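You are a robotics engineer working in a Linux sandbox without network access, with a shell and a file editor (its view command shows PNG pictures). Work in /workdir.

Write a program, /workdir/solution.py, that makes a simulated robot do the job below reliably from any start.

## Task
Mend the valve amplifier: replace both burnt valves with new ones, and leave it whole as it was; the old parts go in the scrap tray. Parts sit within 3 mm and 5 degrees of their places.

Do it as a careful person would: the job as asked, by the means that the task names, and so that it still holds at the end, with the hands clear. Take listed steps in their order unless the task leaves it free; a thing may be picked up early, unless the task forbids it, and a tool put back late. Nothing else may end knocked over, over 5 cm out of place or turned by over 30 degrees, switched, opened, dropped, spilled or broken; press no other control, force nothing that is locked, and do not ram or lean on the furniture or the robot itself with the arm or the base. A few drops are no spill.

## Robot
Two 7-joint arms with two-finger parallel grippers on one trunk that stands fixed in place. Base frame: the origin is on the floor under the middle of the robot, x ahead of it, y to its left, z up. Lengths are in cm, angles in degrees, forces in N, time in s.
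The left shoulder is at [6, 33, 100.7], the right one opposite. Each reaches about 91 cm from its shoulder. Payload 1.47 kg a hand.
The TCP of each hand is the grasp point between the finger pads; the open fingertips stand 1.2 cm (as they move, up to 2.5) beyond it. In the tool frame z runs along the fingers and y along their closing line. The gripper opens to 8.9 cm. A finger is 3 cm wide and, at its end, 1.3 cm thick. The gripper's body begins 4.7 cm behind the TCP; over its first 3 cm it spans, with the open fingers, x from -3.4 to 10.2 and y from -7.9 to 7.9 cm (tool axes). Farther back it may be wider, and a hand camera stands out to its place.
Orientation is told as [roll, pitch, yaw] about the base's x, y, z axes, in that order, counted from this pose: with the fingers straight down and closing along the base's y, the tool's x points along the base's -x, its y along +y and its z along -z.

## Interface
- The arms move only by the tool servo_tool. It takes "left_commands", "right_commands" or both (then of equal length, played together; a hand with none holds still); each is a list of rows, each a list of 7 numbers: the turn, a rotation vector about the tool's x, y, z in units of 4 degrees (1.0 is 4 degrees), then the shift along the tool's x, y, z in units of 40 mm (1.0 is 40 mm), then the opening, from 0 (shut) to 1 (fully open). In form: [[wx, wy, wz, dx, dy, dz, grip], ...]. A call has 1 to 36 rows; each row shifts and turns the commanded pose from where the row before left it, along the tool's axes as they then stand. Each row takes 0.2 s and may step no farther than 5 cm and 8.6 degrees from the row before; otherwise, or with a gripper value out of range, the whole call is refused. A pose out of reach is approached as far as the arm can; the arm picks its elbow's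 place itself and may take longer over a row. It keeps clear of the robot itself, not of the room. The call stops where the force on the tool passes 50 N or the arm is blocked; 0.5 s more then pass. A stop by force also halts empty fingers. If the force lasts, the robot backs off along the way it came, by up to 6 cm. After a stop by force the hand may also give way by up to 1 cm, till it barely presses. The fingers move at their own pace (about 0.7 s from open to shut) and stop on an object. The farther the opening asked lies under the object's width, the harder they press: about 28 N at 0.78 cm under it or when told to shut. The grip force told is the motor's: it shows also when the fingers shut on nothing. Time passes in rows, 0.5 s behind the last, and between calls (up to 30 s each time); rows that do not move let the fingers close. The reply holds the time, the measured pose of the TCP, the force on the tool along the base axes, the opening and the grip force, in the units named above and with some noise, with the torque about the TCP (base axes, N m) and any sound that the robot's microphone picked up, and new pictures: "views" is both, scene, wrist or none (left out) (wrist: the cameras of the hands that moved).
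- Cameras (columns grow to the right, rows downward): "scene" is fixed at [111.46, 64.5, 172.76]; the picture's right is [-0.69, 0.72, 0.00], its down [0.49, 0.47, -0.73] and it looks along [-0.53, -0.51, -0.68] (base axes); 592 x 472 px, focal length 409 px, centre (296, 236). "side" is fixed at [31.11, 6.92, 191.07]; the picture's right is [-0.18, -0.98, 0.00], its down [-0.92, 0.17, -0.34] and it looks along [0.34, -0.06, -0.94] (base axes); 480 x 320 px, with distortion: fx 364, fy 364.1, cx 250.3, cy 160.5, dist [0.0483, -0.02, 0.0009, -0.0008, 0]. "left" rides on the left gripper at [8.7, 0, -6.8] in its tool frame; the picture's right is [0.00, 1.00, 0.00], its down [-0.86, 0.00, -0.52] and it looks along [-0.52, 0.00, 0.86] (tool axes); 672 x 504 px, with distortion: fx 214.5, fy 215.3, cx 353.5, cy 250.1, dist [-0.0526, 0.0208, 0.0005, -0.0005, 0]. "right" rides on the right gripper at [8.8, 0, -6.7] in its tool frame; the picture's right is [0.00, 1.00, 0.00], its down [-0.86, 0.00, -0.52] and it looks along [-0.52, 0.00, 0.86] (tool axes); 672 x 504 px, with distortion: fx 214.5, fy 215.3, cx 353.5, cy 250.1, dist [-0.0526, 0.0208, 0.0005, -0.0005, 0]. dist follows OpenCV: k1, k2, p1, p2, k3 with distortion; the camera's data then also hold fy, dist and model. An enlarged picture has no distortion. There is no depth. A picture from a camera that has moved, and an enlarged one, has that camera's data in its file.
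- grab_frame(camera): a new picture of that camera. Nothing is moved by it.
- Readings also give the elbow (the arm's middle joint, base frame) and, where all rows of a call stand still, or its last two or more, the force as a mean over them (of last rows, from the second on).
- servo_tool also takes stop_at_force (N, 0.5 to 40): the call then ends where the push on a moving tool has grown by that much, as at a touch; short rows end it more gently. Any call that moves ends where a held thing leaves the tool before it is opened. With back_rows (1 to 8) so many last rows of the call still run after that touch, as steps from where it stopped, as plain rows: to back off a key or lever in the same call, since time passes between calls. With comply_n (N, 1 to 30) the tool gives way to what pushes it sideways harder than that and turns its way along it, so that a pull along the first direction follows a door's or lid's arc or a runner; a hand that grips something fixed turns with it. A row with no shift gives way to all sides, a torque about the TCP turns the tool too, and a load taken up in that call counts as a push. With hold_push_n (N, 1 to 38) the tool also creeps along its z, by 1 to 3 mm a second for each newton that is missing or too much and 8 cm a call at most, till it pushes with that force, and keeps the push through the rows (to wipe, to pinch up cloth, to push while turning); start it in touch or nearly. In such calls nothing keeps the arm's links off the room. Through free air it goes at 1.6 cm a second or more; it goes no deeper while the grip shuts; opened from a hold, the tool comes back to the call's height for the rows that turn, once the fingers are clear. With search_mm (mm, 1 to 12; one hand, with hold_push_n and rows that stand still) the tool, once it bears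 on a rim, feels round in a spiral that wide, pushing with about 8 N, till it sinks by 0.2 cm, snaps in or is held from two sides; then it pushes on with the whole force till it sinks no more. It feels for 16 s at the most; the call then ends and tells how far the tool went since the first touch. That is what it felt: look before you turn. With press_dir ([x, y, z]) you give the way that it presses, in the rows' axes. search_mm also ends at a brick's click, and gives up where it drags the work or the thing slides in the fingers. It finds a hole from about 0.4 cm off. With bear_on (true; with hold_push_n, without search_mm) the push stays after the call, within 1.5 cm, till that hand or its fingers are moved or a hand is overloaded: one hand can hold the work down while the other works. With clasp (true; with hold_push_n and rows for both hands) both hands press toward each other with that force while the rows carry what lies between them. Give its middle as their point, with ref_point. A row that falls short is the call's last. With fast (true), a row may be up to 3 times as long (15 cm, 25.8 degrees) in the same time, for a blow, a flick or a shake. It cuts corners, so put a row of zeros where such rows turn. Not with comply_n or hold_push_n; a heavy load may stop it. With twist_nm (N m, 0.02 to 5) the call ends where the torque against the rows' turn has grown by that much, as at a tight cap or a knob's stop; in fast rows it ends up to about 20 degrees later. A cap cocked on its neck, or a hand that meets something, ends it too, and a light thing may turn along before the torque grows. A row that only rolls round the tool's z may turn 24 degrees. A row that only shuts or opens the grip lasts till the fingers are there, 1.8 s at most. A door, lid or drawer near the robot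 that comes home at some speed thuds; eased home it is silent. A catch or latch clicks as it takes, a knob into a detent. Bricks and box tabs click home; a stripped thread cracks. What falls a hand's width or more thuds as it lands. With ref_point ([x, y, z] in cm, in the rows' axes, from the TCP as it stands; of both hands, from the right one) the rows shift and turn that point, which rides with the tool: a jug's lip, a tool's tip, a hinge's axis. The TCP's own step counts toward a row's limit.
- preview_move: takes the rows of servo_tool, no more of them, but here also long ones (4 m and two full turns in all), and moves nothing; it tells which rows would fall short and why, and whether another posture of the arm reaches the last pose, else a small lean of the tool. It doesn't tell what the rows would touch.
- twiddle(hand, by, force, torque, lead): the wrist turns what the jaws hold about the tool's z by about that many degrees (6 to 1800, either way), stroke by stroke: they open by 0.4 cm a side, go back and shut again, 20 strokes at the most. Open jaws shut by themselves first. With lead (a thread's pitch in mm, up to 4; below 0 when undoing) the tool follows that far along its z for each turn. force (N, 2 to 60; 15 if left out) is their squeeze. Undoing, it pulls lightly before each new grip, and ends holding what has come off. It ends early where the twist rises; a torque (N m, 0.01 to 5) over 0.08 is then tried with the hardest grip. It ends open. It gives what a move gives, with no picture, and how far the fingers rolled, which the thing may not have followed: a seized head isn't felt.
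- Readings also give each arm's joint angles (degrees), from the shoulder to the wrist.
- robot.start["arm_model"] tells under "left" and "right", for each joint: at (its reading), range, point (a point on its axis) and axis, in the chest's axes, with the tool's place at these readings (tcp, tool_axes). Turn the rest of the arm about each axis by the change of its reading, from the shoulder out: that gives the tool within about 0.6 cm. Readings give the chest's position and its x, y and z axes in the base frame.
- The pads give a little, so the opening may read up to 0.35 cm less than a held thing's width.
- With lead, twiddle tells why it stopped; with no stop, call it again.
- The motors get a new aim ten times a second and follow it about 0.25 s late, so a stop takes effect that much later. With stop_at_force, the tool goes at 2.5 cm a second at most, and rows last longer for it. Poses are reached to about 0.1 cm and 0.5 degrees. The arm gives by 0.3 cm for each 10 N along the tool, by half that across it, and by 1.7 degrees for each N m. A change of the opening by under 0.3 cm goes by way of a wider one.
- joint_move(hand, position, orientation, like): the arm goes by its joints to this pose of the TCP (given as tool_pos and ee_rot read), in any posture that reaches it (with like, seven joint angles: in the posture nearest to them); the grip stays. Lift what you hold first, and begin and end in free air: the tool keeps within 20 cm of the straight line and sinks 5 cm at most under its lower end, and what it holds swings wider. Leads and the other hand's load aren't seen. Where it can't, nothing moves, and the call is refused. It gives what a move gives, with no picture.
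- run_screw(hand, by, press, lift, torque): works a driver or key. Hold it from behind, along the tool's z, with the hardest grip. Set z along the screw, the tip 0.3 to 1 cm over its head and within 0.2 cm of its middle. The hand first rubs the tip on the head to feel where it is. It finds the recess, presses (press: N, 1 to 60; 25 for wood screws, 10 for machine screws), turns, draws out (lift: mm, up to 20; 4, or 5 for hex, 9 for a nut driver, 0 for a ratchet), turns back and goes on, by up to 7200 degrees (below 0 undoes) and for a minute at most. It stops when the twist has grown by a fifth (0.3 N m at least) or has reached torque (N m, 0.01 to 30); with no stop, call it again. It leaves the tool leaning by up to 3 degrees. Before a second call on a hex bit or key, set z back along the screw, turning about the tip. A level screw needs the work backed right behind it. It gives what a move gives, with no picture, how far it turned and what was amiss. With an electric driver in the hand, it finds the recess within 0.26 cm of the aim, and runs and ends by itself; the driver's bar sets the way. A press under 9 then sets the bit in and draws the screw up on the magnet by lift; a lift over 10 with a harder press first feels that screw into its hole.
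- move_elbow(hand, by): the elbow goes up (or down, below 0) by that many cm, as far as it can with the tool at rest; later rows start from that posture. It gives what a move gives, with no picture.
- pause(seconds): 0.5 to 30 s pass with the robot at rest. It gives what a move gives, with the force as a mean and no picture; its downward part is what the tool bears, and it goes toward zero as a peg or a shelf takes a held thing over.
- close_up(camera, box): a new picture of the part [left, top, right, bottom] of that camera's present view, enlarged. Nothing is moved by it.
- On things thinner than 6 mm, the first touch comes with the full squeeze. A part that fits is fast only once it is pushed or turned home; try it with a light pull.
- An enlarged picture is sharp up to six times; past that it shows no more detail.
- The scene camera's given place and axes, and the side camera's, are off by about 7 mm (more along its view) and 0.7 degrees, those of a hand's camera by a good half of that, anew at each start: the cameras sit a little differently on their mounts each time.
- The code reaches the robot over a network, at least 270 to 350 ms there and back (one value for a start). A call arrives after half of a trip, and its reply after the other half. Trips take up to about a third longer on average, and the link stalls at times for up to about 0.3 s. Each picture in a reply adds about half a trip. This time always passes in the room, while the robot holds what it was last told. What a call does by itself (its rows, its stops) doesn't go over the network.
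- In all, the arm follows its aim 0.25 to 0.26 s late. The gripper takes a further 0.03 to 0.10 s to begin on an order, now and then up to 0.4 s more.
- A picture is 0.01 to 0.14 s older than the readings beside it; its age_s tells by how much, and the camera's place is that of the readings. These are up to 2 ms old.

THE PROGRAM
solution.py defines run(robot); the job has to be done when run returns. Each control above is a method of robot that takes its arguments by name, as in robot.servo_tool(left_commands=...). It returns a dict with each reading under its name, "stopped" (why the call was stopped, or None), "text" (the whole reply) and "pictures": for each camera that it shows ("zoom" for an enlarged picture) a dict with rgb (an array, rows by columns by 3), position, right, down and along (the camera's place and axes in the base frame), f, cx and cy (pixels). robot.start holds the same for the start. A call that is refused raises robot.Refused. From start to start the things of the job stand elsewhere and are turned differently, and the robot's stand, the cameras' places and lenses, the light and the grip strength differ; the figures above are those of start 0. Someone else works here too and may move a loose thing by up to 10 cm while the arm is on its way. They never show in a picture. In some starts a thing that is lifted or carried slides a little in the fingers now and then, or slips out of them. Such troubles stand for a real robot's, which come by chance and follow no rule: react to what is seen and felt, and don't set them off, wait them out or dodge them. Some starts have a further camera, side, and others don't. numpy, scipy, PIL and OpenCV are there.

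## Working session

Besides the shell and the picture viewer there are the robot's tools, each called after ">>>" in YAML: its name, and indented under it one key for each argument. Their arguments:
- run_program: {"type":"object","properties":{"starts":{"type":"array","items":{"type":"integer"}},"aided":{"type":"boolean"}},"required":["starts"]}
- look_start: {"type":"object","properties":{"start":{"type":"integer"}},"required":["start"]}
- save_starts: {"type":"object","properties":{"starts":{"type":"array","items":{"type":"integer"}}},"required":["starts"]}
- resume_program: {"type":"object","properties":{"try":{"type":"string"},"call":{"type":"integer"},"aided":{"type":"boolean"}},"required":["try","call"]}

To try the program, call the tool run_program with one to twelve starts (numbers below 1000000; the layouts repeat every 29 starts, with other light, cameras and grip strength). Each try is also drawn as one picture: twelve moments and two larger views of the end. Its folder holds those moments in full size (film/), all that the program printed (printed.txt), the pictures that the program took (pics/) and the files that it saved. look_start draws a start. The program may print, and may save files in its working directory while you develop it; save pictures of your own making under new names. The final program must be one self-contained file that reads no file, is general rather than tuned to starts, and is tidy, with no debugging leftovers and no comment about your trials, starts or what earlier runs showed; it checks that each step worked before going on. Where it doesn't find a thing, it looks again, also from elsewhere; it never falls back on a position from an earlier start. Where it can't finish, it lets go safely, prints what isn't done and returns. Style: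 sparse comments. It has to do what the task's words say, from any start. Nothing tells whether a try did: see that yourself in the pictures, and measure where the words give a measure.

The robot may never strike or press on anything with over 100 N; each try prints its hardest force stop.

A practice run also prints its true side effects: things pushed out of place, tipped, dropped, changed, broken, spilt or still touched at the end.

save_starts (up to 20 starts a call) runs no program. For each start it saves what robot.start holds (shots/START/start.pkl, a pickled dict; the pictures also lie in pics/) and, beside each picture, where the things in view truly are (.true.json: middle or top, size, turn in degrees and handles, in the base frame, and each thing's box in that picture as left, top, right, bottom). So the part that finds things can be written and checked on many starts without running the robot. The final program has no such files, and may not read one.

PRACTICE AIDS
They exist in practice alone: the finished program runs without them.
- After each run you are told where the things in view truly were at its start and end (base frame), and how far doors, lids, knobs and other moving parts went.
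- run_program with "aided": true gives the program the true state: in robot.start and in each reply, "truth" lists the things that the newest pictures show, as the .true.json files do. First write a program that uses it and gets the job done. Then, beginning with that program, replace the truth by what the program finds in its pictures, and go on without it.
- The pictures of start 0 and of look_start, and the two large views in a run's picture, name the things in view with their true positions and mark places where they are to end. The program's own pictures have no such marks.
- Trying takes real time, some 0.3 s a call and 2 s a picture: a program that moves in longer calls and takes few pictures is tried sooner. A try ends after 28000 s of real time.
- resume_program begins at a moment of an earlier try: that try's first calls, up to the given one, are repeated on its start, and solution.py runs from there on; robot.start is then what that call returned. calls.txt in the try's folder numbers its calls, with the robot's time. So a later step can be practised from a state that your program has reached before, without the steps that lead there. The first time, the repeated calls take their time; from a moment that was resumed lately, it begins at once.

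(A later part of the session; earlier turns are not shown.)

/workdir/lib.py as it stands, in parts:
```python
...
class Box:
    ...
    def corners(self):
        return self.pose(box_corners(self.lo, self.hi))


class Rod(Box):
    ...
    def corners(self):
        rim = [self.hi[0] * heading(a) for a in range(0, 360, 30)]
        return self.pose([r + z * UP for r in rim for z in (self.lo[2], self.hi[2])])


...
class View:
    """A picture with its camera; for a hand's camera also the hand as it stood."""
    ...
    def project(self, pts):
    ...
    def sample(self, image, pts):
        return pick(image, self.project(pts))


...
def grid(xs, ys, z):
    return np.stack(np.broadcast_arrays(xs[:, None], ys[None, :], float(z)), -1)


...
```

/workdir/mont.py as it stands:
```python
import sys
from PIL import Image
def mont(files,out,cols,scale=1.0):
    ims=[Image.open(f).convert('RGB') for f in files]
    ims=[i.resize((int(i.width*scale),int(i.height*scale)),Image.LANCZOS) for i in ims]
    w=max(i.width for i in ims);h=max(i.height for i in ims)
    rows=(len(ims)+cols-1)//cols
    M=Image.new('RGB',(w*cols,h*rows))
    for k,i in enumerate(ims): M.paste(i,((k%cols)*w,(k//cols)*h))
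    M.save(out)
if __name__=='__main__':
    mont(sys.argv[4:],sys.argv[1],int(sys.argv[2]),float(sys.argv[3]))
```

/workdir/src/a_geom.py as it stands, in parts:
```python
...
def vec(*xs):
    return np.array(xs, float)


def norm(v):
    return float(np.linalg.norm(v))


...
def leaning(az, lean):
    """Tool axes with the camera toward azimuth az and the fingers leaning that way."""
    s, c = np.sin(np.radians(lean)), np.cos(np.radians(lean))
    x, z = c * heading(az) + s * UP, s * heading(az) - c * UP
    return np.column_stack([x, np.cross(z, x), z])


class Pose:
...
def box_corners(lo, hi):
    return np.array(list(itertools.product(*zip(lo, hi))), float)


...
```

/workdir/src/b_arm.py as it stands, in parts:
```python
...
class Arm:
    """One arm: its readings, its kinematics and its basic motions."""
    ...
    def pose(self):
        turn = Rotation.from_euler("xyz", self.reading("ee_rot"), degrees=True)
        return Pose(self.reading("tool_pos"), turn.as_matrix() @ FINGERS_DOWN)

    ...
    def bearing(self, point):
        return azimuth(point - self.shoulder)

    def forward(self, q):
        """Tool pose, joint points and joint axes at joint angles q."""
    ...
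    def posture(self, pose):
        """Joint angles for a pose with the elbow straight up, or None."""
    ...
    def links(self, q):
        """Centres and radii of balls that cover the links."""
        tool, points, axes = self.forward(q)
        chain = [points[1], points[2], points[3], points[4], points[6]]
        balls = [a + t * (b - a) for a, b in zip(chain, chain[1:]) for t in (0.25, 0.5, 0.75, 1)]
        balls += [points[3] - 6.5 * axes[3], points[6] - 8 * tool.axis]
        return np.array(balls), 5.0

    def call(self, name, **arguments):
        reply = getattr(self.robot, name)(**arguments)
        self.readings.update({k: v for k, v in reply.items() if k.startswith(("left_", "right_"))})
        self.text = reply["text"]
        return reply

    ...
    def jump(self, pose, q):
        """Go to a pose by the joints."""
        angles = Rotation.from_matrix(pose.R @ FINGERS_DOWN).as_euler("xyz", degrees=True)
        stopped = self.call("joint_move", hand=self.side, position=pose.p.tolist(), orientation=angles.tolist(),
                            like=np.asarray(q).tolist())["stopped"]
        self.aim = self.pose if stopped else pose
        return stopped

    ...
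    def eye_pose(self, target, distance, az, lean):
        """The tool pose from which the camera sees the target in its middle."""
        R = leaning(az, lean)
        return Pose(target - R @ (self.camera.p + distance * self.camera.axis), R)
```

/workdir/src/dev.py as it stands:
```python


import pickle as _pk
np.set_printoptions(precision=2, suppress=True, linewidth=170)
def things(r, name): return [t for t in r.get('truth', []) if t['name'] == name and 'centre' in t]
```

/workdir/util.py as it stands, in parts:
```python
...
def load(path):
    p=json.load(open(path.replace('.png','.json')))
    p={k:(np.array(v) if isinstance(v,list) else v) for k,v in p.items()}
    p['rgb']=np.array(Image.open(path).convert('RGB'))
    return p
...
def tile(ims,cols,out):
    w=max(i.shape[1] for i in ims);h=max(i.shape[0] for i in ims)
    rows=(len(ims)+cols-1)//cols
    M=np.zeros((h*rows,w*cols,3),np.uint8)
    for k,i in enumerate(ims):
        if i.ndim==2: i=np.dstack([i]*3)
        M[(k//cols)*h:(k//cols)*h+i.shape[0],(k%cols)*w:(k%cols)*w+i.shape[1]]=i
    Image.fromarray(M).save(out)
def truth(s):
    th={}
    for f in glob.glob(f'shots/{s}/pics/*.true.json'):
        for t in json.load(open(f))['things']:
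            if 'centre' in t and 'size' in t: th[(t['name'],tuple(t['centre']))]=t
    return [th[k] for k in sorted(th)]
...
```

View /workdir/start0/pics/000_right.png

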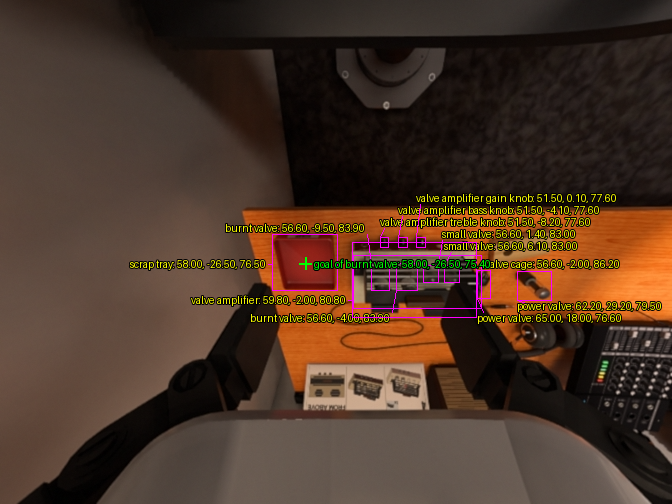

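View /workdir/start0/pics/000_scene.png

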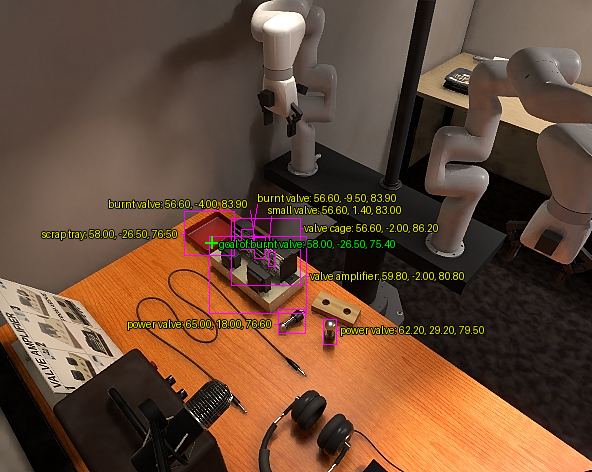

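```bash
cd /workdir && cat src/a_geom.py src/b_arm.py src/c_view.py src/dev.py > lib.py && cat > t1.py <<'E'
from lib import *
import pickle, util
class Rb: pass
for s in [0,1,7,22,23,28,13]:
    rb=Rb(); rb.start=pickle.load(open(f'shots/{s}/start.pkl','rb'))
    rd=dict(rb.start); L,R=Arm(rb,'left',rd),Arm(rb,'right',rd)
    c=[t for t in util.truth(s) if t['name']=='valve cage'][0]['centre']; A=vec(c[0]+3.2,c[1],75)
    print('start',s,A,'wall',A[1]-46.5, 'fk err',R.forward(R.joints)[0].p-R.pose.p)
    last={'left':L.joints,'right':R.joints}
    def survey(arm,off,d,prefs,tag):
        T=A+vec(*off,0); b=arm.bearing(T)
        for daz,lean in prefs:
            P=arm.eye_pose(T,d,b+daz,lean); q=arm.posture(P)
            if q is None or norm((P.p-24.7*P.axis-arm.shoulder)[:2])<24: continue
            ys=[arm.links(last[arm.side]+(q-last[arm.side])*t)[0][:,1].min()-5 for t in np.linspace(0,1,9)]
            print('  ',tag,daz,lean,P.p,q.round(),'ymin',np.round([ys[0],min(ys),ys[-1]],1)); last[arm.side]=q; return
        print('  ',tag,'none')
    survey(R,(-2,-14),32,[(0,25),(0,10),(40,10)],'R1')
    survey(R,(-2,-14),34,[(75,0),(60,0)],'R2')
    survey(R,(-2,-10),34,[(-90,5),(-70,10)],'R3')
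    survey(L,(-9,0),34,[(0,25),(0,10)],'L1')
    survey(L,(-4,24),35,[(-100,0),(-80,0),(-120,0)],'L2')
    survey(L,(-8,26),32,[(0,25),(0,10),(0,0)],'L3')
    survey(L,(-4,30),35,[(100,0),(80,0),(120,0)],'L4')
    survey(L,(-6,56),32,[(0,25),(0,10),(0,0)],'L5')
E
python3 t1.py
```

```text
start 0 [59.8 -2.  75. ] wall -48.5 fk err [ 0.   -0.01 -0.05]
   R1 0 25 [ 56.25 -16.62  97.2 ] [ 18.  -4.   0. 130.   0.  29.  -0.] ymin [-48.  -48.  -43.2]
   R2 75 0 [57.41 -7.1  97.53] [ 27.  20.   0.  89.  -0.  70. -66.] ymin [-43.2 -43.2 -37. ]
   R3 -90 5 [ 60.3  -18.45  98.22] [17. 17.  0. 93. -5. 70. 87.] ymin [-37.  -40.3 -40.3]
   L1 0 25 [49.75 -1.27 99.11] [ 38.  -0.   0. 122.  -0.  33.   0.] ymin [22.2 -2.4 -2.4]
   L2 -100 0 [52.09 13.2  98.25] [ 23.   6.   0. 108.   0.  67. -89.] ymin [-2.4 -2.4  8.2]
   L3 0 25 [50.32 24.22 97.12] [ 11. -19.   0. 145.  -0.  29.   0.] ymin [ 8.2  8.2 20.4]
   L4 100 0 [55.16 37.53 98.25] [ -5.   4.   0. 110.   0.  66.  89.] ymin [20.4 20.4 22.2]
   L5 0 25 [52.46 53.34 97.12] [-24.  -8.   0. 134.  -0.  28.   0.] ymin [22.2 22.2 22.5]
start 1 [ 59.8 -12.   75. ] wall -58.5 fk err [ 0.03 -0.04  0.03]
   R1 0 25 [ 56.3  -26.15  97.15] [  8.  -8.   0. 134.  -0.  28.   0.] ymin [-58.3 -58.3 -44.3]
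   R2 75 0 [ 58.89 -17.04  97.42] [ 17.  16.   0.  96.  -0.  68. -66.] ymin [-44.3 -44.3 -40.5]
   R3 -90 5 [ 59.32 -28.88  98.12] [  6.  12.   0. 101.  -5.  67.  86.] ymin [-40.5 -43.3 -43.3]
   L1 0 25 [ 49.96 -11.06  99.09] [ 45.  12.   0. 107.   0.  36.  -0.] ymin [  1.2 -11.6 -11.6]
   L2 -100 0 [50.67  3.93 98.22] [ 33.  12.   0. 100.  -0.  68. -90.] ymin [-11.6 -11.6  -1.1]
   L3 0 25 [50.47 14.62 97.1 ] [ 22. -13.   0. 139.   0.  28.  -0.] ymin [-1.1 -1.1 12. ]
   L4 100 0 [56.85 27.5  98.22] [  6.   7.   0. 106.  -0.  67.  89.] ymin [12.  12.  20.6]
   L5 0 25 [52.35 43.73 97.1 ] [-13. -14.   0. 140.   0.  28.  -0.] ymin [20.6 20.6 21.2]
start 7 [44.8 -2.  75. ] wall -48.5 fk err [ 0.01 -0.   -0.01]
   R1 0 25 [ 41.31 -16.71  97.05] [ 25. -33.   0. 155.   0.  32.  -0.] ymin [-45.5 -49.1 -48.7]
   R2 75 0 [41.31 -7.27 97.4 ] [ 36.  -6.   0. 123.  -0.  64. -64.] ymin [-48.7 -48.7 -42.1]
   R3 -90 5 [ 46.19 -17.98  98.09] [ 23.  -9.   0. 124.  -6.  64.  86.] ymin [-42.1 -43.7 -43.7]
   L1 0 25 [34.84 -0.94 99.04] [ 50. -22.   0. 144.  -0.  33.   0.] ymin [18.3 -1.1 -1.1]
   L2 -100 0 [36.42 13.7  98.25] [ 32. -22.   0. 136.   0.  66. -85.] ymin [-1.1 -1.1  8.7]
   L3 0 10 [40.74 22.8  96.73] [ 16. -29.   0. 147.  -0.  52.   0.] ymin [ 8.7  8.7 18.5]
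   L4 100 0 [40.55 37.38 98.25] [ -7. -24.   0. 138.   0.  66.  85.] ymin [18.5 18.5 20.6]
   L5 0 25 [37.44 53.08 97.05] [-33. -37.   0. 158.  -0.  34.   0.] ymin [20.6 15.3 15.3]
start 22 [64.8 -7.  75. ] wall -53.5 fk err [-0.   -0.01  0.  ]
   R1 0 25 [ 61.1  -21.3   97.08] [ 12.   3.   0. 123.  -0.  30.   0.] ymin [-52.2 -52.2 -43. ]
   R2 75 0 [ 63.21 -12.21  97.45] [ 20.  28.   0.  79.  -0.  74. -67.] ymin [-43.  -43.  -37.9]
   R3 -90 5 [ 64.7  -23.54  98.13] [11. 24.  0. 83. -5. 72. 87.] ymin [-37.9 -41.2 -41.2]
   L1 0 25 [54.57 -5.96 99.07] [ 39.  12.   0. 107.   0.  36.  -0.] ymin [12.2 -7.  -7. ]
   L2 -100 0 [56.75  8.71 98.35] [ 26.  17.   0.  92.   0.  71. -91.] ymin [-7.  -7.   3.7]
   L3 0 25 [55.05 19.52 97.08] [ 15.  -7.   0. 134.   0.  28.  -0.] ymin [ 3.7  3.7 16.2]
   L4 100 0 [60.81 32.22 98.35] [ 1. 15.  0. 96.  0. 70. 90.] ymin [16.2 16.2 21.3]
   L5 0 25 [57.04 48.51 97.08] [-17.  -3.   0. 129.   0.  29.  -0.] ymin [21.3 21.3 22.9]
start 23 [39.8 -7.  75. ] wall -53.5 fk err [-0.01  0.01 -0.02]
   R1 0 10 [ 41.81 -19.5   96.78] [ 21. -24.   0. 143.   0.  51.  -0.] ymin [-52.5 -52.5 -46.6]
   R2 75 0 [ 36.93 -12.01  97.41] [ 34. -19.   0. 135.   0.  64. -62.] ymin [-46.6 -46.6 -45.9]
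   R3 -90 5 [ 40.95 -23.3   98.12] [ 18. -22.   0. 136.  -5.  65.  84.] ymin [-45.9 -46.2 -46.1]
   L1 0 25 [30.09 -5.88 99.12] [ 58. -19.   0. 142.  -0.  33.   0.] ymin [ 8.4 -5.5 -5.5]
   L2 -100 0 [29.9   9.54 98.27] [ 44. -27.   0. 140.  -0.  67. -84.] ymin [-5.5 -5.5  4.5]
   L3 0 10 [35.52 16.97 96.77] [ 29. -35.   0. 151.  -0.  54.   0.] ymin [ 4.5  4.5 13.2]
   L4 100 0 [37.23 32.4  98.27] [  1. -32.   0. 144.  -0.  68.  83.] ymin [13.2 13.2 21.7]
   L5 0 10 [37.48 51.1  96.77] [-30. -28.   0. 146.  -0.  52.   0.] ymin [21.7 17.7 17.7]
start 28 [ 54.8 -12.   75. ] wall -58.5 fk err [ 0.   -0.05 -0.03]
   R1 0 25 [ 51.14 -26.27  97.07] [  9. -18.   0. 144.   0.  29.  -0.] ymin [-57.9 -57.9 -45. ]
   R2 75 0 [ 53.82 -17.22  97.43] [ 18.   6.   0. 108.  -0.  65. -65.] ymin [-45.  -45.  -41.6]
   R3 -90 5 [ 54.35 -28.67  98.11] [  7.   2.   0. 112.  -5.  65.  86.] ymin [-41.6 -43.7 -43.7]
   L1 0 25 [ 44.86 -10.95  99.04] [ 49.   6.   0. 116.  -0.  34.   0.] ymin [  1.  -11.2 -11.2]
   L2 -100 0 [45.38  4.31 98.24] [ 36.   3.   0. 111.  -0.  66. -89.] ymin [-11.2 -11.2  -0.7]
   L3 0 25 [45.32 14.68 97.06] [ 25. -22.   0. 148.  -0.  30.   0.] ymin [-0.7 -0.7 12.4]
   L4 100 0 [52.2  27.3  98.24] [  7.  -1.   0. 116.  -0.  65.  89.] ymin [12.4 12.4 21. ]
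   L5 0 25 [47.23 43.59 97.06] [-14. -24.   0. 149.  -0.  30.   0.] ymin [21.  19.9 19.9]
start 13 [64.8 -2.  75. ] wall -48.5 fk err [-0.03  0.05 -0.02]
   R1 0 25 [ 61.22 -16.44  97.08] [ 17.   5.   0. 120.  -0.  30.   0.] ymin [-47.8 -47.8 -42. ]
   R2 75 0 [62.52 -7.13 97.41] [ 25.  31.   0.  74.  -0.  75. -67.] ymin [-42.  -42.  -36.4]
   R3 -90 5 [ 65.22 -18.45  98.1 ] [16. 27.  0. 78. -5. 74. 87.] ymin [-36.4 -39.4 -39.4]
   L1 0 25 [54.63 -1.15 99.04] [ 35.   7.   0. 114.   0.  34.  -0.] ymin [11.2 -2.5 -2.5]
   L2 -100 0 [57.41 13.27 98.25] [ 21.  15.   0.  95.  -0.  70. -90.] ymin [-2.5 -2.5  8.3]
   L3 0 25 [55.17 24.31 97.05] [ 10.  -9.   0. 136.   0.  28.  -0.] ymin [ 8.3  8.3 20.4]
   L4 100 0 [60.   37.33 98.25] [-5. 13.  0. 98. -0. 69. 90.] ymin [20.4 20.4 22.5]
   L5 0 25 [57.25 53.41 97.05] [-22.   1.   0. 125.   0.  29.  -0.] ymin [22.5 22.5 24. ]
```

```bash
cd /workdir && cat > src/e1.py <<'E'
def run(robot):
    rd=dict(robot.start); L,R=Arm(robot,'left',rd),Arm(robot,'right',rd)
    c=things(robot.start,'valve cage')[0]['centre']; A=vec(c[0]+3.2,c[1],75)
    out={'A':A,'views':[],'start':robot.start}
    def snap(arm,tag):
        r=arm.call('grab_frame',camera=arm.side)
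        out['views'].append((tag,arm.side,r['pictures'][arm.side],dict(rd),r['truth']))
    def zoom(arm,pts,tag):
        oc=arm.call; keep={}
        def cc(n,**k):
            keep['r']=oc(n,**k); return keep['r']
        arm.call=cc; arm.zoom(pts); arm.call=oc
        out['views'].append((tag,arm.side,keep['r']['pictures']['zoom'],dict(rd),keep['r'].get('truth')))
    def survey(arm,off,d,prefs,tag,z=0):
        T=A+vec(*off,z); b=arm.bearing(T)
        for daz,lean in prefs:
            P=arm.eye_pose(T,d,b+daz,lean); q=arm.posture(P)
            if q is None or norm((P.p-24.7*P.axis-arm.shoulder)[:2])<24: continue
            try: s=arm.jump(P,q)
            except robot.Refused as e: print(tag,'refused',str(e)[:100]); continue
            if s or 'leant' in arm.text: print(tag,s,arm.text[-200:])
            snap(arm,tag); return True
        print(tag,'none')
    P=Pose([38,-26,112],leaning(90,0)); R.jump(P,R.posture(P)); snap(R,'R0')
    amp=A+box_corners((-9,-14,0),(8,14,17))
    if survey(L,(-9,4),36,[(0,25),(0,10)],'L1'): zoom(L,amp,'L1z')
    if survey(L,(-4,14),37,[(-100,0),(-80,0),(-120,0),(-60,15)],'L2'): zoom(L,amp,'L2z')
    if survey(L,(-2,14),37,[(100,0),(80,0),(120,0),(60,15)],'L2b'): zoom(L,amp,'L2bz')
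    survey(L,(-8,28),35,[(0,25),(0,10),(0,0)],'L3')
    survey(L,(-4,34),37,[(100,0),(80,0),(120,0)],'L4')
    survey(L,(-4,40),37,[(-100,0),(-80,0),(-120,0)],'L4b')
    survey(L,(-6,56),35,[(0,25),(0,10),(0,0)],'L5')
    _pk.dump(out,open('data.pkl','wb'))
E
cat src/a_geom.py src/b_arm.py src/c_view.py src/dev.py src/e1.py > solution.py
```

```text
(no output)
```

>>> run_program:
  starts: [0,1,7,23]
  aided: true

```text
start 0: the program ran to its end; ended at 32 s after 19 calls; force stops 0; side effects: none; picture: runs/011_start0/film.png
truly, at the start (base frame, cm): valve cage middle [56.6, -2.0, 86.2], turned -90.0 degrees; small valve middle [56.6, 6.1, 83.0], turned -90.0 degrees; small valve middle [56.6, 1.4, 83.0], turned -90.0 degrees; power valve middle [62.2, 29.2, 79.5], turned 70.0 degrees; power valve middle [65.0, 18.0, 76.6], turned 95.0 degrees; burnt valve middle [56.6, -4.0, 83.9], turned -90.0 degrees; burnt valve middle [56.6, -9.5, 83.9], turned -90.0 degrees; scrap tray top [58.0, -26.5, 75.4], turned -90.0 degrees; valve amplifier treble knob middle [51.5, -8.2, 77.6], turned to 150.0 degrees (shut 0.0, open 300.0); valve amplifier bass knob middle [51.5, -4.1, 77.6], turned to 150.0 degrees (shut 0.0, open 300.0); valve amplifier gain knob middle [51.5, 0.1, 77.6], turned to 150.0 degrees (shut 0.0, open 300.0); valve amplifier middle [59.8, -2.0, 80.8], turned -90.0 degrees; scrap tray middle [58.0, -26.5, 76.5], turned -90.0 degrees
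truly, at the end (base frame, cm): valve cage middle [56.6, -2.0, 86.2], turned -90.0 degrees; small valve middle [56.6, 1.4, 83.0], turned -90.0 degrees; power valve middle [62.2, 29.2, 79.5], turned 70.0 degrees; power valve middle [65.0, 18.0, 76.6], turned 95.0 degrees; burnt valve middle [56.6, -4.0, 83.9], turned -90.0 degrees; burnt valve middle [56.6, -9.5, 83.9], turned -90.0 degrees; scrap tray top [58.0, -26.5, 75.4], turned -90.0 degrees; channel four fader middle [80.6, 66.0, 79.6], slid to -0.0 (shut 0.0, open 5.6); valve holder middle [53.4, 24.4, 76.3], turned -75.0 degrees; main fader middle [84.4, 62.0, 80.9], slid to 4.0 (shut 0.0, open 5.6); channel three fader middle [83.3, 70.0, 80.5], slid to 2.8 (shut 0.0, open 5.6); headphones middle [87.5, 43.0, 79.0], turned -90.0 degrees; channel two fader middle [80.6, 74.0, 79.6], slid to -0.0 (shut 0.0, open 5.6); valve amplifier treble knob middle [51.5, -8.2, 77.6], turned to 150.0 degrees (shut 0.0, open 300.0); scrap tray middle [58.0, -26.5, 76.5], turned -90.0 degrees; straight instrument plug middle [74.0, 28.3, 75.6], turned 0.0 degrees
truly, parts that move: valve amplifier treble knob turns from 0 (shut) to 300 (open) degrees: 150 at the start, 150 to 150 on the way, 150 at the end; valve amplifier bass knob turns from 0 (shut) to 300 (open) degrees: 150 at the start, 150 to 150 on the way, 150 at the end; valve amplifier gain knob turns from 0 (shut) to 300 (open) degrees: 150 at the start, 150 to 150 on the way, 150 at the end; main fader slides from 0 (shut) to 56 (open) mm: 40 at the start, 40 to 40 on the way, 40 at the end; channel four fader slides from 0 (shut) to 56 (open) mm: -0 at the start, -0 to -0 on the way, -0 at the end; channel three fader slides from 0 (shut) to 56 (open) mm: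 28 at the start, 28 to 28 on the way, 28 at the end; channel two fader slides from 0 (shut) to 56 (open) mm: -0 at the start, -0 to -0 on the way, -0 at the end

start 1: the program ran to its end; ended at 33 s after 19 calls; force stops 0; side effects: none; picture: runs/011_start1/film.png
truly, at the start (base frame, cm): valve cage middle [56.6, -12.0, 86.2], turned -90.0 degrees; small valve middle [56.6, -3.9, 83.0], turned -90.0 degrees; small valve middle [56.6, -8.6, 83.0], turned -90.0 degrees; power valve middle [47.1, 15.3, 79.5], turned -102.0 degrees; power valve middle [60.2, 11.0, 79.5], turned 161.0 degrees; burnt valve middle [56.6, -14.0, 83.9], turned -90.0 degrees; burnt valve middle [56.6, -19.5, 83.9], turned -90.0 degrees; scrap tray top [58.0, -36.5, 75.4], turned -90.0 degrees; valve amplifier treble knob middle [51.5, -18.2, 77.6], turned to 150.0 degrees (shut 0.0, open 300.0); valve amplifier bass knob middle [51.5, -14.1, 77.6], turned to 150.0 degrees (shut 0.0, open 300.0); valve amplifier gain knob middle [51.5, -9.9, 77.6], turned to 150.0 degrees (shut 0.0, open 300.0); valve amplifier middle [59.8, -12.0, 80.8], turned -90.0 degrees; scrap tray middle [58.0, -36.5, 76.5], turned -90.0 degrees; valve holder middle [54.0, 13.0, 76.3], turned -90.0 degrees
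truly, at the end (base frame, cm): valve cage middle [56.6, -12.0, 86.2], turned -90.0 degrees; small valve middle [56.6, -3.9, 83.0], turned -90.0 degrees; small valve middle [56.6, -8.6, 83.0], turned -90.0 degrees; power valve middle [47.1, 15.3, 79.5], turned -102.0 degrees; power valve middle [60.2, 11.0, 79.5], turned 161.0 degrees; burnt valve middle [56.6, -14.0, 83.9], turned -90.0 degrees; burnt valve middle [56.6, -19.5, 83.9], turned -90.0 degrees; scrap tray top [58.0, -36.5, 75.4], turned -90.0 degrees; channel four fader middle [80.6, 56.0, 79.6], slid to -0.0 (shut 0.0, open 5.6); valve amplifier treble knob middle [51.5, -18.2, 77.6], turned to 150.0 degrees (shut 0.0, open 300.0); main fader middle [84.4, 52.0, 80.9], slid to 4.0 (shut 0.0, open 5.6); valve amplifier bass knob middle [51.5, -14.1, 77.6], turned to 150.0 degrees (shut 0.0, open 300.0); valve holder middle [54.0, 13.0, 76.3], turned -90.0 degrees; channel three fader middle [83.3, 60.0, 80.5], slid to 2.8 (shut 0.0, open 5.6); channel two fader middle [80.6, 64.0, 79.6], slid to -0.0 (shut 0.0, open 5.6); headphones middle [87.5, 33.0, 79.0], turned -90.0 degrees
truly, parts that move: valve amplifier treble knob turns from 0 (shut) to 300 (open) degrees: 150 at the start, 150 to 150 on the way, 150 at the end; valve amplifier bass knob turns from 0 (shut) to 300 (open) degrees: 150 at the start, 150 to 150 on the way, 150 at the end; valve amplifier gain knob turns from 0 (shut) to 300 (open) degrees: 150 at the start, 150 to 150 on the way, 150 at the end; main fader slides from 0 (shut) to 56 (open) mm: 40 at the start, 40 to 40 on the way, 40 at the end; channel four fader slides from 0 (shut) to 56 (open) mm: -0 at the start, -0 to -0 on the way, -0 at the end; channel three fader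 slides from 0 (shut) to 56 (open) mm: 28 at the start, 28 to 28 on the way, 28 at the end; channel two fader slides from 0 (shut) to 56 (open) mm: -0 at the start, -0 to -0 on the way, -0 at the end

start 7: the program ran to its end; ended at 30 s after 19 calls; force stops 0; side effects: none; picture: runs/011_start7/film.png
truly, at the start (base frame, cm): valve cage middle [41.6, -2.0, 86.2], turned -90.0 degrees; small valve middle [41.6, 6.1, 83.0], turned -90.0 degrees; small valve middle [41.6, 1.4, 83.0], turned -90.0 degrees; power valve middle [40.5, 35.5, 79.5], turned 157.0 degrees; power valve middle [43.9, 18.1, 79.5], turned 137.0 degrees; burnt valve middle [41.6, -4.0, 83.9], turned -90.0 degrees; burnt valve middle [41.6, -9.5, 83.9], turned -90.0 degrees; scrap tray top [43.0, -26.5, 75.4], turned -90.0 degrees; valve amplifier middle [44.8, -2.0, 80.8], turned -90.0 degrees; valve amplifier treble knob middle [36.5, -8.2, 77.6], turned to 150.0 degrees (shut 0.0, open 300.0); valve amplifier bass knob middle [36.5, -4.1, 77.6], turned to 150.0 degrees (shut 0.0, open 300.0); valve amplifier gain knob middle [36.5, 0.1, 77.6], turned to 150.0 degrees (shut 0.0, open 300.0); scrap tray middle [43.0, -26.5, 76.5], turned -90.0 degrees; valve holder middle [50.2, 24.1, 76.3], turned -108.0 degrees; instrument cord middle [67.5, -2.6, 75.3]; straight instrument plug middle [59.0, 28.3, 75.6], turned 0.0 degrees
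truly, at the end (base frame, cm): valve cage middle [41.6, -2.0, 86.2], turned -90.0 degrees; small valve middle [41.6, 6.1, 83.0], turned -90.0 degrees; small valve middle [41.6, 1.4, 83.0], turned -90.0 degrees; power valve middle [40.5, 35.5, 79.5], turned 157.0 degrees; power valve middle [43.9, 18.1, 79.5], turned 137.0 degrees; burnt valve middle [41.6, -4.0, 83.9], turned -90.0 degrees; burnt valve middle [41.6, -9.5, 83.9], turned -90.0 degrees; scrap tray top [43.0, -26.5, 75.4], turned -90.0 degrees; scrap tray middle [43.0, -26.5, 76.5], turned -90.0 degrees; channel four fader middle [65.6, 66.0, 79.6], slid to -0.0 (shut 0.0, open 5.6); main fader middle [69.4, 62.0, 80.9], slid to 4.0 (shut 0.0, open 5.6); valve amplifier treble knob middle [36.5, -8.2, 77.6], turned to 150.0 degrees (shut 0.0, open 300.0); valve holder middle [50.2, 24.1, 76.3], turned -108.0 degrees; channel three fader middle [68.3, 70.0, 80.5], slid to 2.8 (shut 0.0, open 5.6); headphones middle [72.5, 43.0, 79.0], turned -90.0 degrees; channel two fader middle [65.6, 74.0, 79.6], slid to -0.0 (shut 0.0, open 5.6)
truly, parts that move: valve amplifier treble knob turns from 0 (shut) to 300 (open) degrees: 150 at the start, 150 to 150 on the way, 150 at the end; valve amplifier bass knob turns from 0 (shut) to 300 (open) degrees: 150 at the start, 150 to 150 on the way, 150 at the end; valve amplifier gain knob turns from 0 (shut) to 300 (open) degrees: 150 at the start, 150 to 150 on the way, 150 at the end; channel three fader slides from 0 (shut) to 56 (open) mm: 28 at the start, 28 to 28 on the way, 28 at the end; channel two fader slides from 0 (shut) to 56 (open) mm: -0 at the start, -0 to -0 on the way, -0 at the end; channel four fader slides from 0 (shut) to 56 (open) mm: -0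 at the start, -0 to -0 on the way, -0 at the end; main fader slides from 0 (shut) to 56 (open) mm: 40 at the start, 40 to 40 on the way, 40 at the end

start 23: the program ran to its end; ended at 31 s after 19 calls; force stops 0; side effects: none; picture: runs/011_start23/film.png
truly, at the start (base frame, cm): valve cage middle [36.6, -7.0, 86.2], turned -90.0 degrees; small valve middle [36.6, 1.1, 83.0], turned -90.0 degrees; small valve middle [36.6, -3.6, 83.0], turned -90.0 degrees; power valve middle [34.8, 31.1, 79.5], turned -165.0 degrees; power valve middle [28.6, -8.4, 79.5], turned -107.0 degrees; burnt valve middle [36.6, -9.0, 83.9], turned -90.0 degrees; burnt valve middle [36.6, -14.5, 83.9], turned -90.0 degrees; scrap tray top [38.0, -31.5, 75.4], turned -90.0 degrees; valve holder middle [34.0, 18.0, 76.3], turned -90.0 degrees; straight instrument plug middle [54.0, 23.3, 75.6], turned 0.0 degrees; valve amplifier middle [39.8, -7.0, 80.8], turned -90.0 degrees; valve amplifier gain knob middle [31.5, -4.9, 77.6], turned to 150.0 degrees (shut 0.0, open 300.0); scrap tray middle [38.0, -31.5, 76.5], turned -90.0 degrees; valve amplifier treble knob middle [31.5, -13.2, 77.6], turned to 150.0 degrees (shut 0.0, open 300.0); amplifier treble knob middle [81.6, 16.1, 97.9], turned to 150.0 degrees (shut 0.0, open 300.0); valve amplifier bass knob middle [31.5, -9.1, 77.6], turned to 150.0 degrees (shut 0.0, open 300.0)
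truly, at the end (base frame, cm): valve cage middle [36.6, -7.0, 86.2], turned -90.0 degrees; small valve middle [36.6, -3.6, 83.0], turned -90.0 degrees; power valve middle [34.8, 31.1, 79.5], turned -165.0 degrees; power valve middle [28.6, -8.4, 79.5], turned -107.0 degrees; burnt valve middle [36.6, -9.0, 83.9], turned -90.0 degrees; burnt valve middle [36.6, -14.5, 83.9], turned -90.0 degrees; scrap tray top [38.0, -31.5, 75.4], turned -90.0 degrees; channel four fader middle [60.6, 61.0, 79.6], slid to -0.0 (shut 0.0, open 5.6); main fader middle [64.4, 57.0, 80.9], slid to 4.0 (shut 0.0, open 5.6); channel three fader middle [63.3, 65.0, 80.5], slid to 2.8 (shut 0.0, open 5.6); channel two fader middle [60.6, 69.0, 79.6], slid to -0.0 (shut 0.0, open 5.6); headphones middle [67.5, 38.0, 79.0], turned -90.0 degrees; scrap tray middle [38.0, -31.5, 76.5], turned -90.0 degrees; channel four pan knob middle [69.7, 61.0, 82.8], turned to 179.0 degrees (shut 0.0, open 300.0); valve amplifier treble knob middle [31.5, -13.2, 77.6], turned to 150.0 degrees (shut 0.0, open 300.0); valve amplifier middle [39.8, -7.0, 80.8], turned -90.0 degrees
truly, parts that move: valve amplifier gain knob turns from 0 (shut) to 300 (open) degrees: 150 at the start, 150 to 150 on the way, 150 at the end; valve amplifier treble knob turns from 0 (shut) to 300 (open) degrees: 150 at the start, 150 to 150 on the way, 150 at the end; amplifier treble knob turns from 0 (shut) to 300 (open) degrees: 150 at the start, 150 to 150 on the way, 150 at the end; valve amplifier bass knob turns from 0 (shut) to 300 (open) degrees: 150 at the start, 150 to 150 on the way, 150 at the end; amplifier power button slides from 0 (shut) to 2 (open) mm: -0 at the start, -0 to -0 on the way, -0 at the end;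 main fader slides from 0 (shut) to 56 (open) mm: 40 at the start, 40 to 40 on the way, 40 at the end; channel four fader slides from 0 (shut) to 56 (open) mm: -0 at the start, -0 to -0 on the way, -0 at the end; channel three fader slides from 0 (shut) to 56 (open) mm: 28 at the start, 28 to 28 on the way, 28 at the end
```

```bash
cd /workdir && cat runs/011_start*/printed.txt; ls runs/011_start0/pics | grep png; python3 mont.py v/m1.png 3 0.8 $(ls runs/011_start0/pics/*_left.png runs/011_start0/pics/*_right.png | grep -v 000_)
```

```text
000_left.png
000_right.png
000_scene.png
000_side.png
002_right.png
005_left.png
006_zoom.png
008_left.png
009_zoom.png
012_left.png
013_zoom.png
015_left.png
018_left.png
020_left.png
023_left.png
```

View /workdir/v/m1.png

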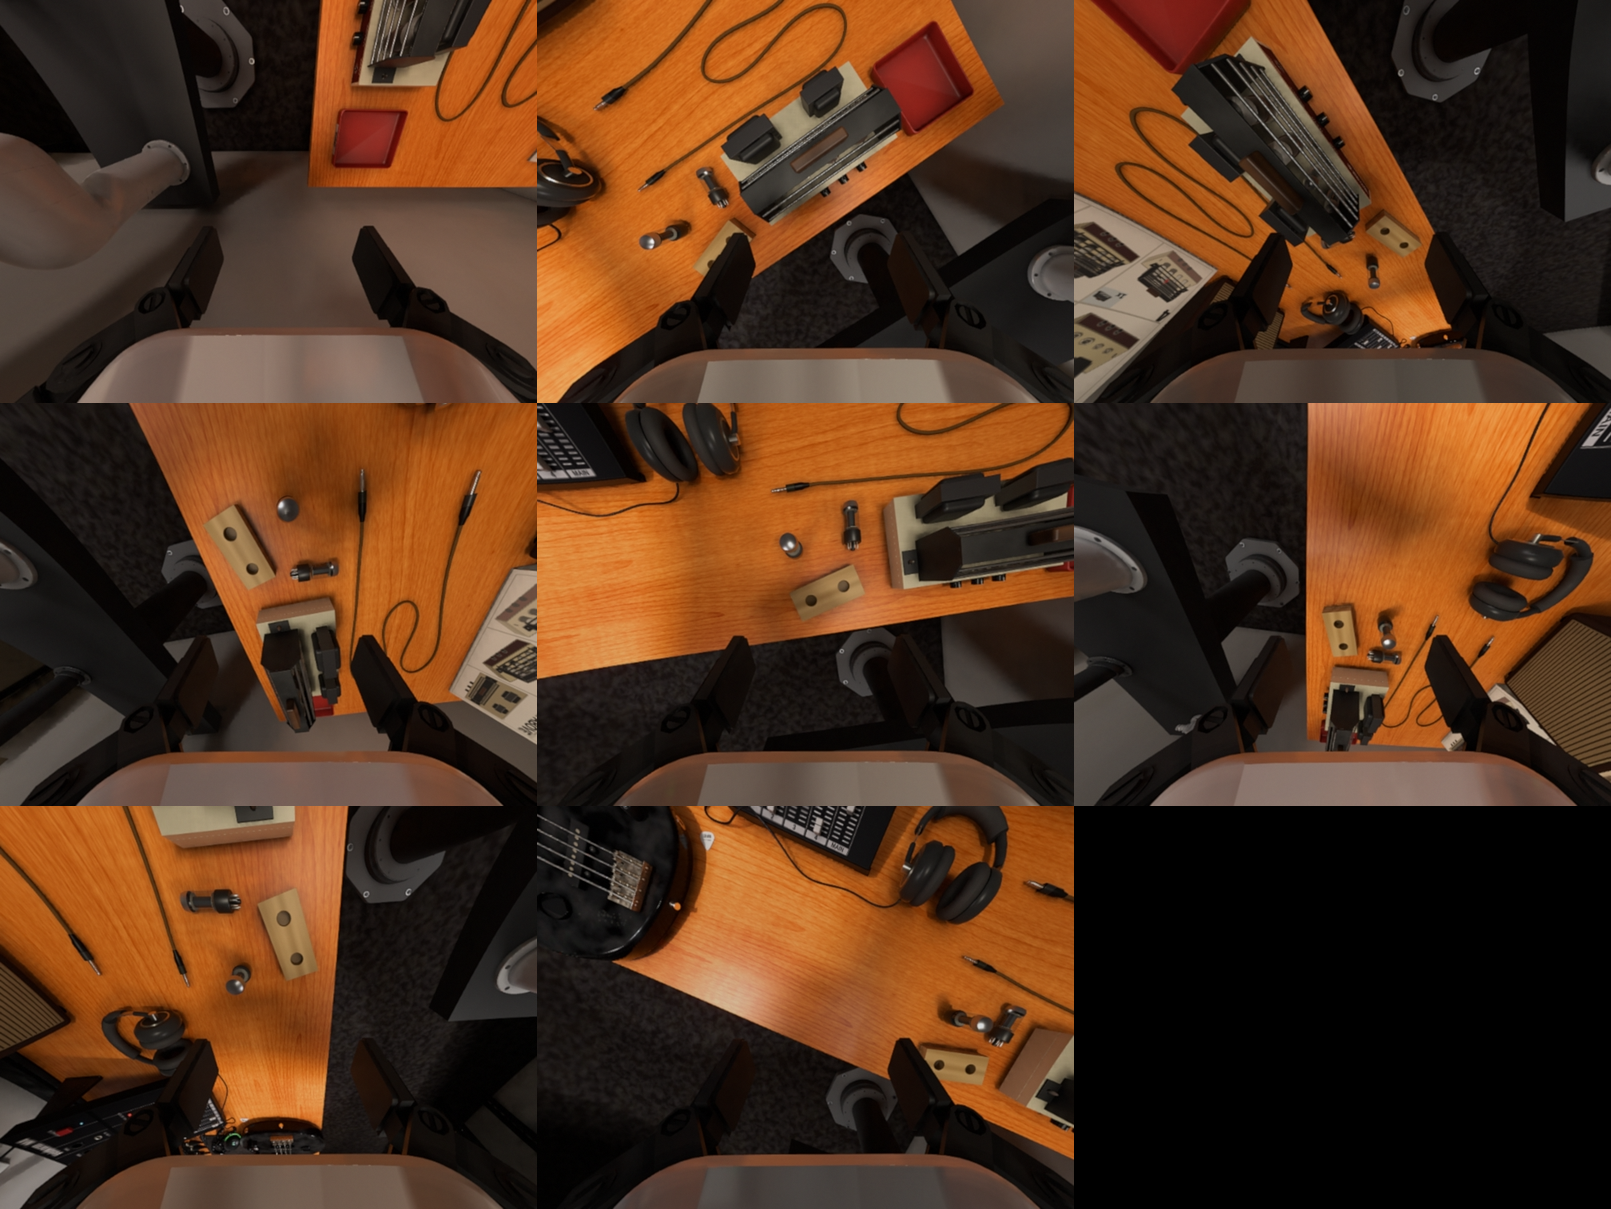

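```bash
cd /workdir && cat > dl.py <<'E'
from lib import *
import pickle, util, time, glob, os
class Rb: pass
def loadrun(path):
    d=pickle.load(open(path+'/data.pkl','rb'))
    rb=Rb(); rb.start=d['start']; rd=dict(rb.start)
    arms={s:Arm(rb,s,rd) for s in ('left','right')}
    def mk(tag):
        for t,side,pic,r,tr in d['views']:
            if t==tag:
                rd.update(r); v=View(pic,arms[side]); v.truth=tr; v.tag=tag; return v
    d['mk']=mk; d['arms']=arms; d['tags']=[v[0] for v in d['views']]
    return d
def draw(view,polys,scale=1,img=None,col=(0,255,0)):
    im=cv2.resize(view.rgb,None,fx=scale,fy=scale,interpolation=cv2.INTER_CUBIC) if img is None else img
    for p in polys:
        uv=(view.project(p)+0.5)*scale-0.5
        cv2.polylines(im,[np.round(np.clip(uv,-1e4,1e4)*16).astype(np.int32)],False,col,1,cv2.LINE_AA,4)
    return im
def boxlines(b):
    c=b.corners(); return [np.linspace(c[i],c[j],8) for i in range(8) for j in range(i) if (i^j) in (1,2,4)]
def bright(im,g=0.55): return (255*(im/255.)**g).astype(np.uint8)
E
cat > t2.py <<'E'
from dl import *
ims=[]
for s in [0,1,7,23]:
    d=loadrun(f'runs/011_start{s}')
    A=d['A']
    for tag in ['L3','L4']:
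        v=d['mk'](tag)
        G=grid(np.arange(A[0]+25,A[0]-17,-.125),np.arange(A[1]+62,A[1]+5,-.125),75)
        o=v.sample(v.rgb,G); g=np.log(o.astype(np.float32).sum(-1)+10)
        b=cv2.GaussianBlur(g,(0,0),0.8)-cv2.GaussianBlur(g,(0,0),4)
        ims+= [np.clip(128+b*3000,0,255).astype(np.uint8)*v.sample(v.free,G)]
    ims.append(o)
util.tile(ims,3,'v/m1.png')
E
python3 t2.py
```

```text
(no output)
```

View /workdir/v/m1.png

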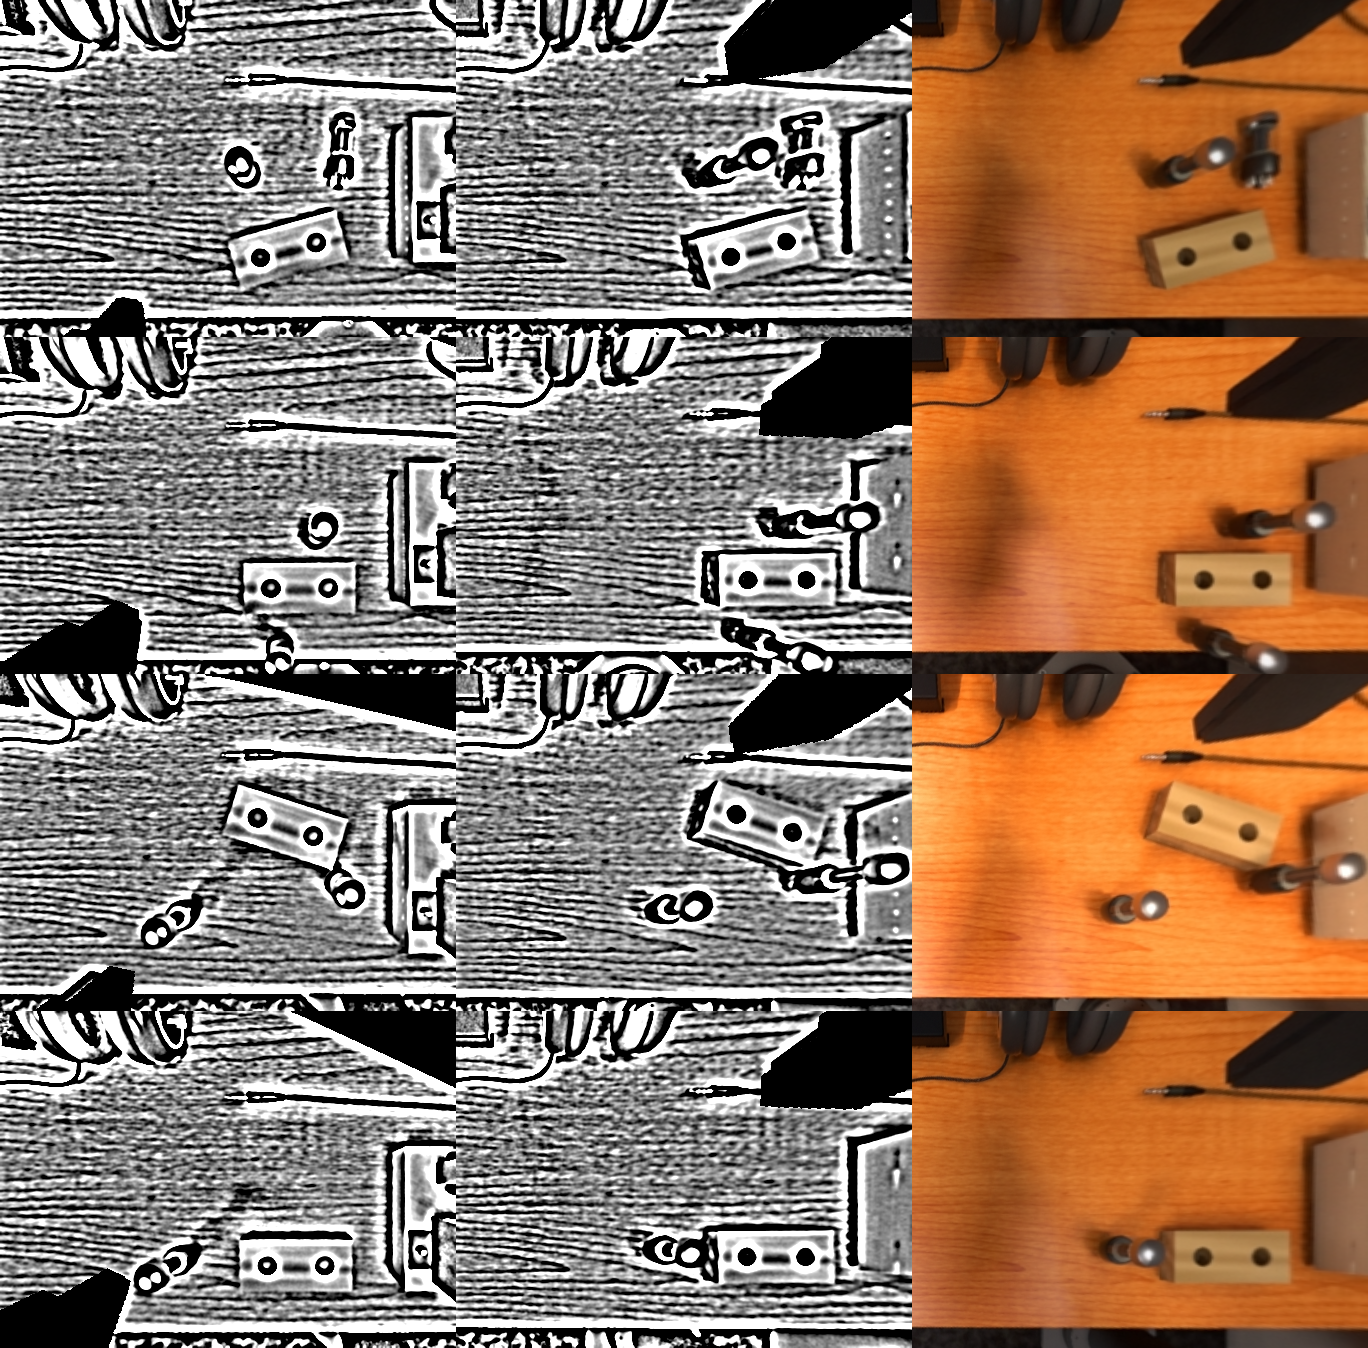

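```bash
cd /workdir && cat > t3.py <<'E'
from dl import *
def feats(rgb):
    c=cv2.GaussianBlur(rgb.astype(np.float32),(0,0),0.7); r,g,b=c[...,0],c[...,1],c[...,2]
    return (r-b)/(r+8),(g-b)/(np.abs(r-b)+8)
ims=[]
for s in [0,7,23]:
    d=loadrun(f'runs/011_start{s}')
    for tag in ['L1','L3']:
        v=d['mk'](tag); S,H=feats(v.rgb)
        ims+=[v.rgb[:340],cv2.applyColorMap(np.clip(S*255,0,255).astype(np.uint8),cv2.COLORMAP_TURBO)[:340,:,::-1],cv2.applyColorMap(np.clip(H*255,0,255).astype(np.uint8),cv2.COLORMAP_TURBO)[:340,:,::-1]]
ims=[cv2.resize(i,None,fx=.75,fy=.75,interpolation=cv2.INTER_AREA) for i in ims]
util.tile(ims,3,'v/m1.png')
for s in range(0,40):
    p=util.load(f'shots/{s}/pics/000_right.png'); v=View(p)
    c=[t for t in util.truth(s) if t['name']=='valve cage'][0]['centre']; A=vec(c[0]+3.2,c[1],75)
    a=np.median(v.sample(v.rgb,A+grid(np.arange(-14,-11,.3),np.arange(-30,-15,.5),0)).reshape(-1,3),0)
    b=np.median(v.sample(v.rgb,A+grid(np.arange(-5,2,.3),np.arange(-28,-21,.5),0.4)).reshape(-1,3),0)
    f=lambda c:np.array([(c[0]-c[2])/(c[0]+8),(c[1]-c[2])/(abs(c[0]-c[2])+8)])
    if s%2==0: print(s,a,f(a),b,f(b))
E
python3 t3.py
```

```text
0 [156.  68.  16.] [0.85 0.35] [146.  38.  30.] [0.75 0.06]
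2 [102.  48.  12.] [0.82 0.37] [134.  38.  32.] [0.72 0.05]
4 [140.  62.  20.] [0.81 0.33] [138.  38.  31.] [0.73 0.06]
6 [233. 118.  46.] [0.78 0.37] [104.  23.  16.] [0.79 0.07]
8 [141.   62.5  14. ] [0.85 0.36] [135.  39.  32.] [0.72 0.06]
10 [171.  85.  33.] [0.77 0.36] [136.  41.  34.] [0.71 0.06]
12 [164.  77.  27.] [0.8  0.34] [96. 20. 14.] [0.79 0.07]
14 [174.5  81.   28. ] [0.8  0.34] [143.  42.  34.] [0.72 0.07]
16 [176.  80.  25.] [0.82 0.35] [107.5  25.   18.5] [0.77 0.07]
18 [175.5  85.   32. ] [0.78 0.35] [102.  24.  19.] [0.75 0.05]
20 [202.  97.  27.] [0.83 0.38] [156.   40.   30.5] [0.77 0.07]
22 [201.  95.  24.] [0.85 0.38] [153.  39.  29.] [0.77 0.08]
24 [121.  56.  16.] [0.81 0.35] [54. 13.  9.] [0.73 0.08]
26 [166.  74.  24.] [0.82 0.33] [134.  39.  32.] [0.72 0.06]
28 [202.  100.5  39. ] [0.78 0.36] [116.  40.  35.] [0.65 0.06]
30 [190.  85.  20.] [0.86 0.37] [154.  37.  27.] [0.78 0.07]
32 [173.5  87.   33. ] [0.77 0.36] [111.  29.  24.] [0.73 0.05]
34 [174.  75.  26.] [0.81 0.31] [133.  35.  27.] [0.75 0.07]
36 [222.5 119.   54. ] [0.73 0.37] [145.  55.  49.] [0.63 0.06]
38 [194.  95.  36.] [0.78 0.36] [111.  28.  21.] [0.76 0.07]
```

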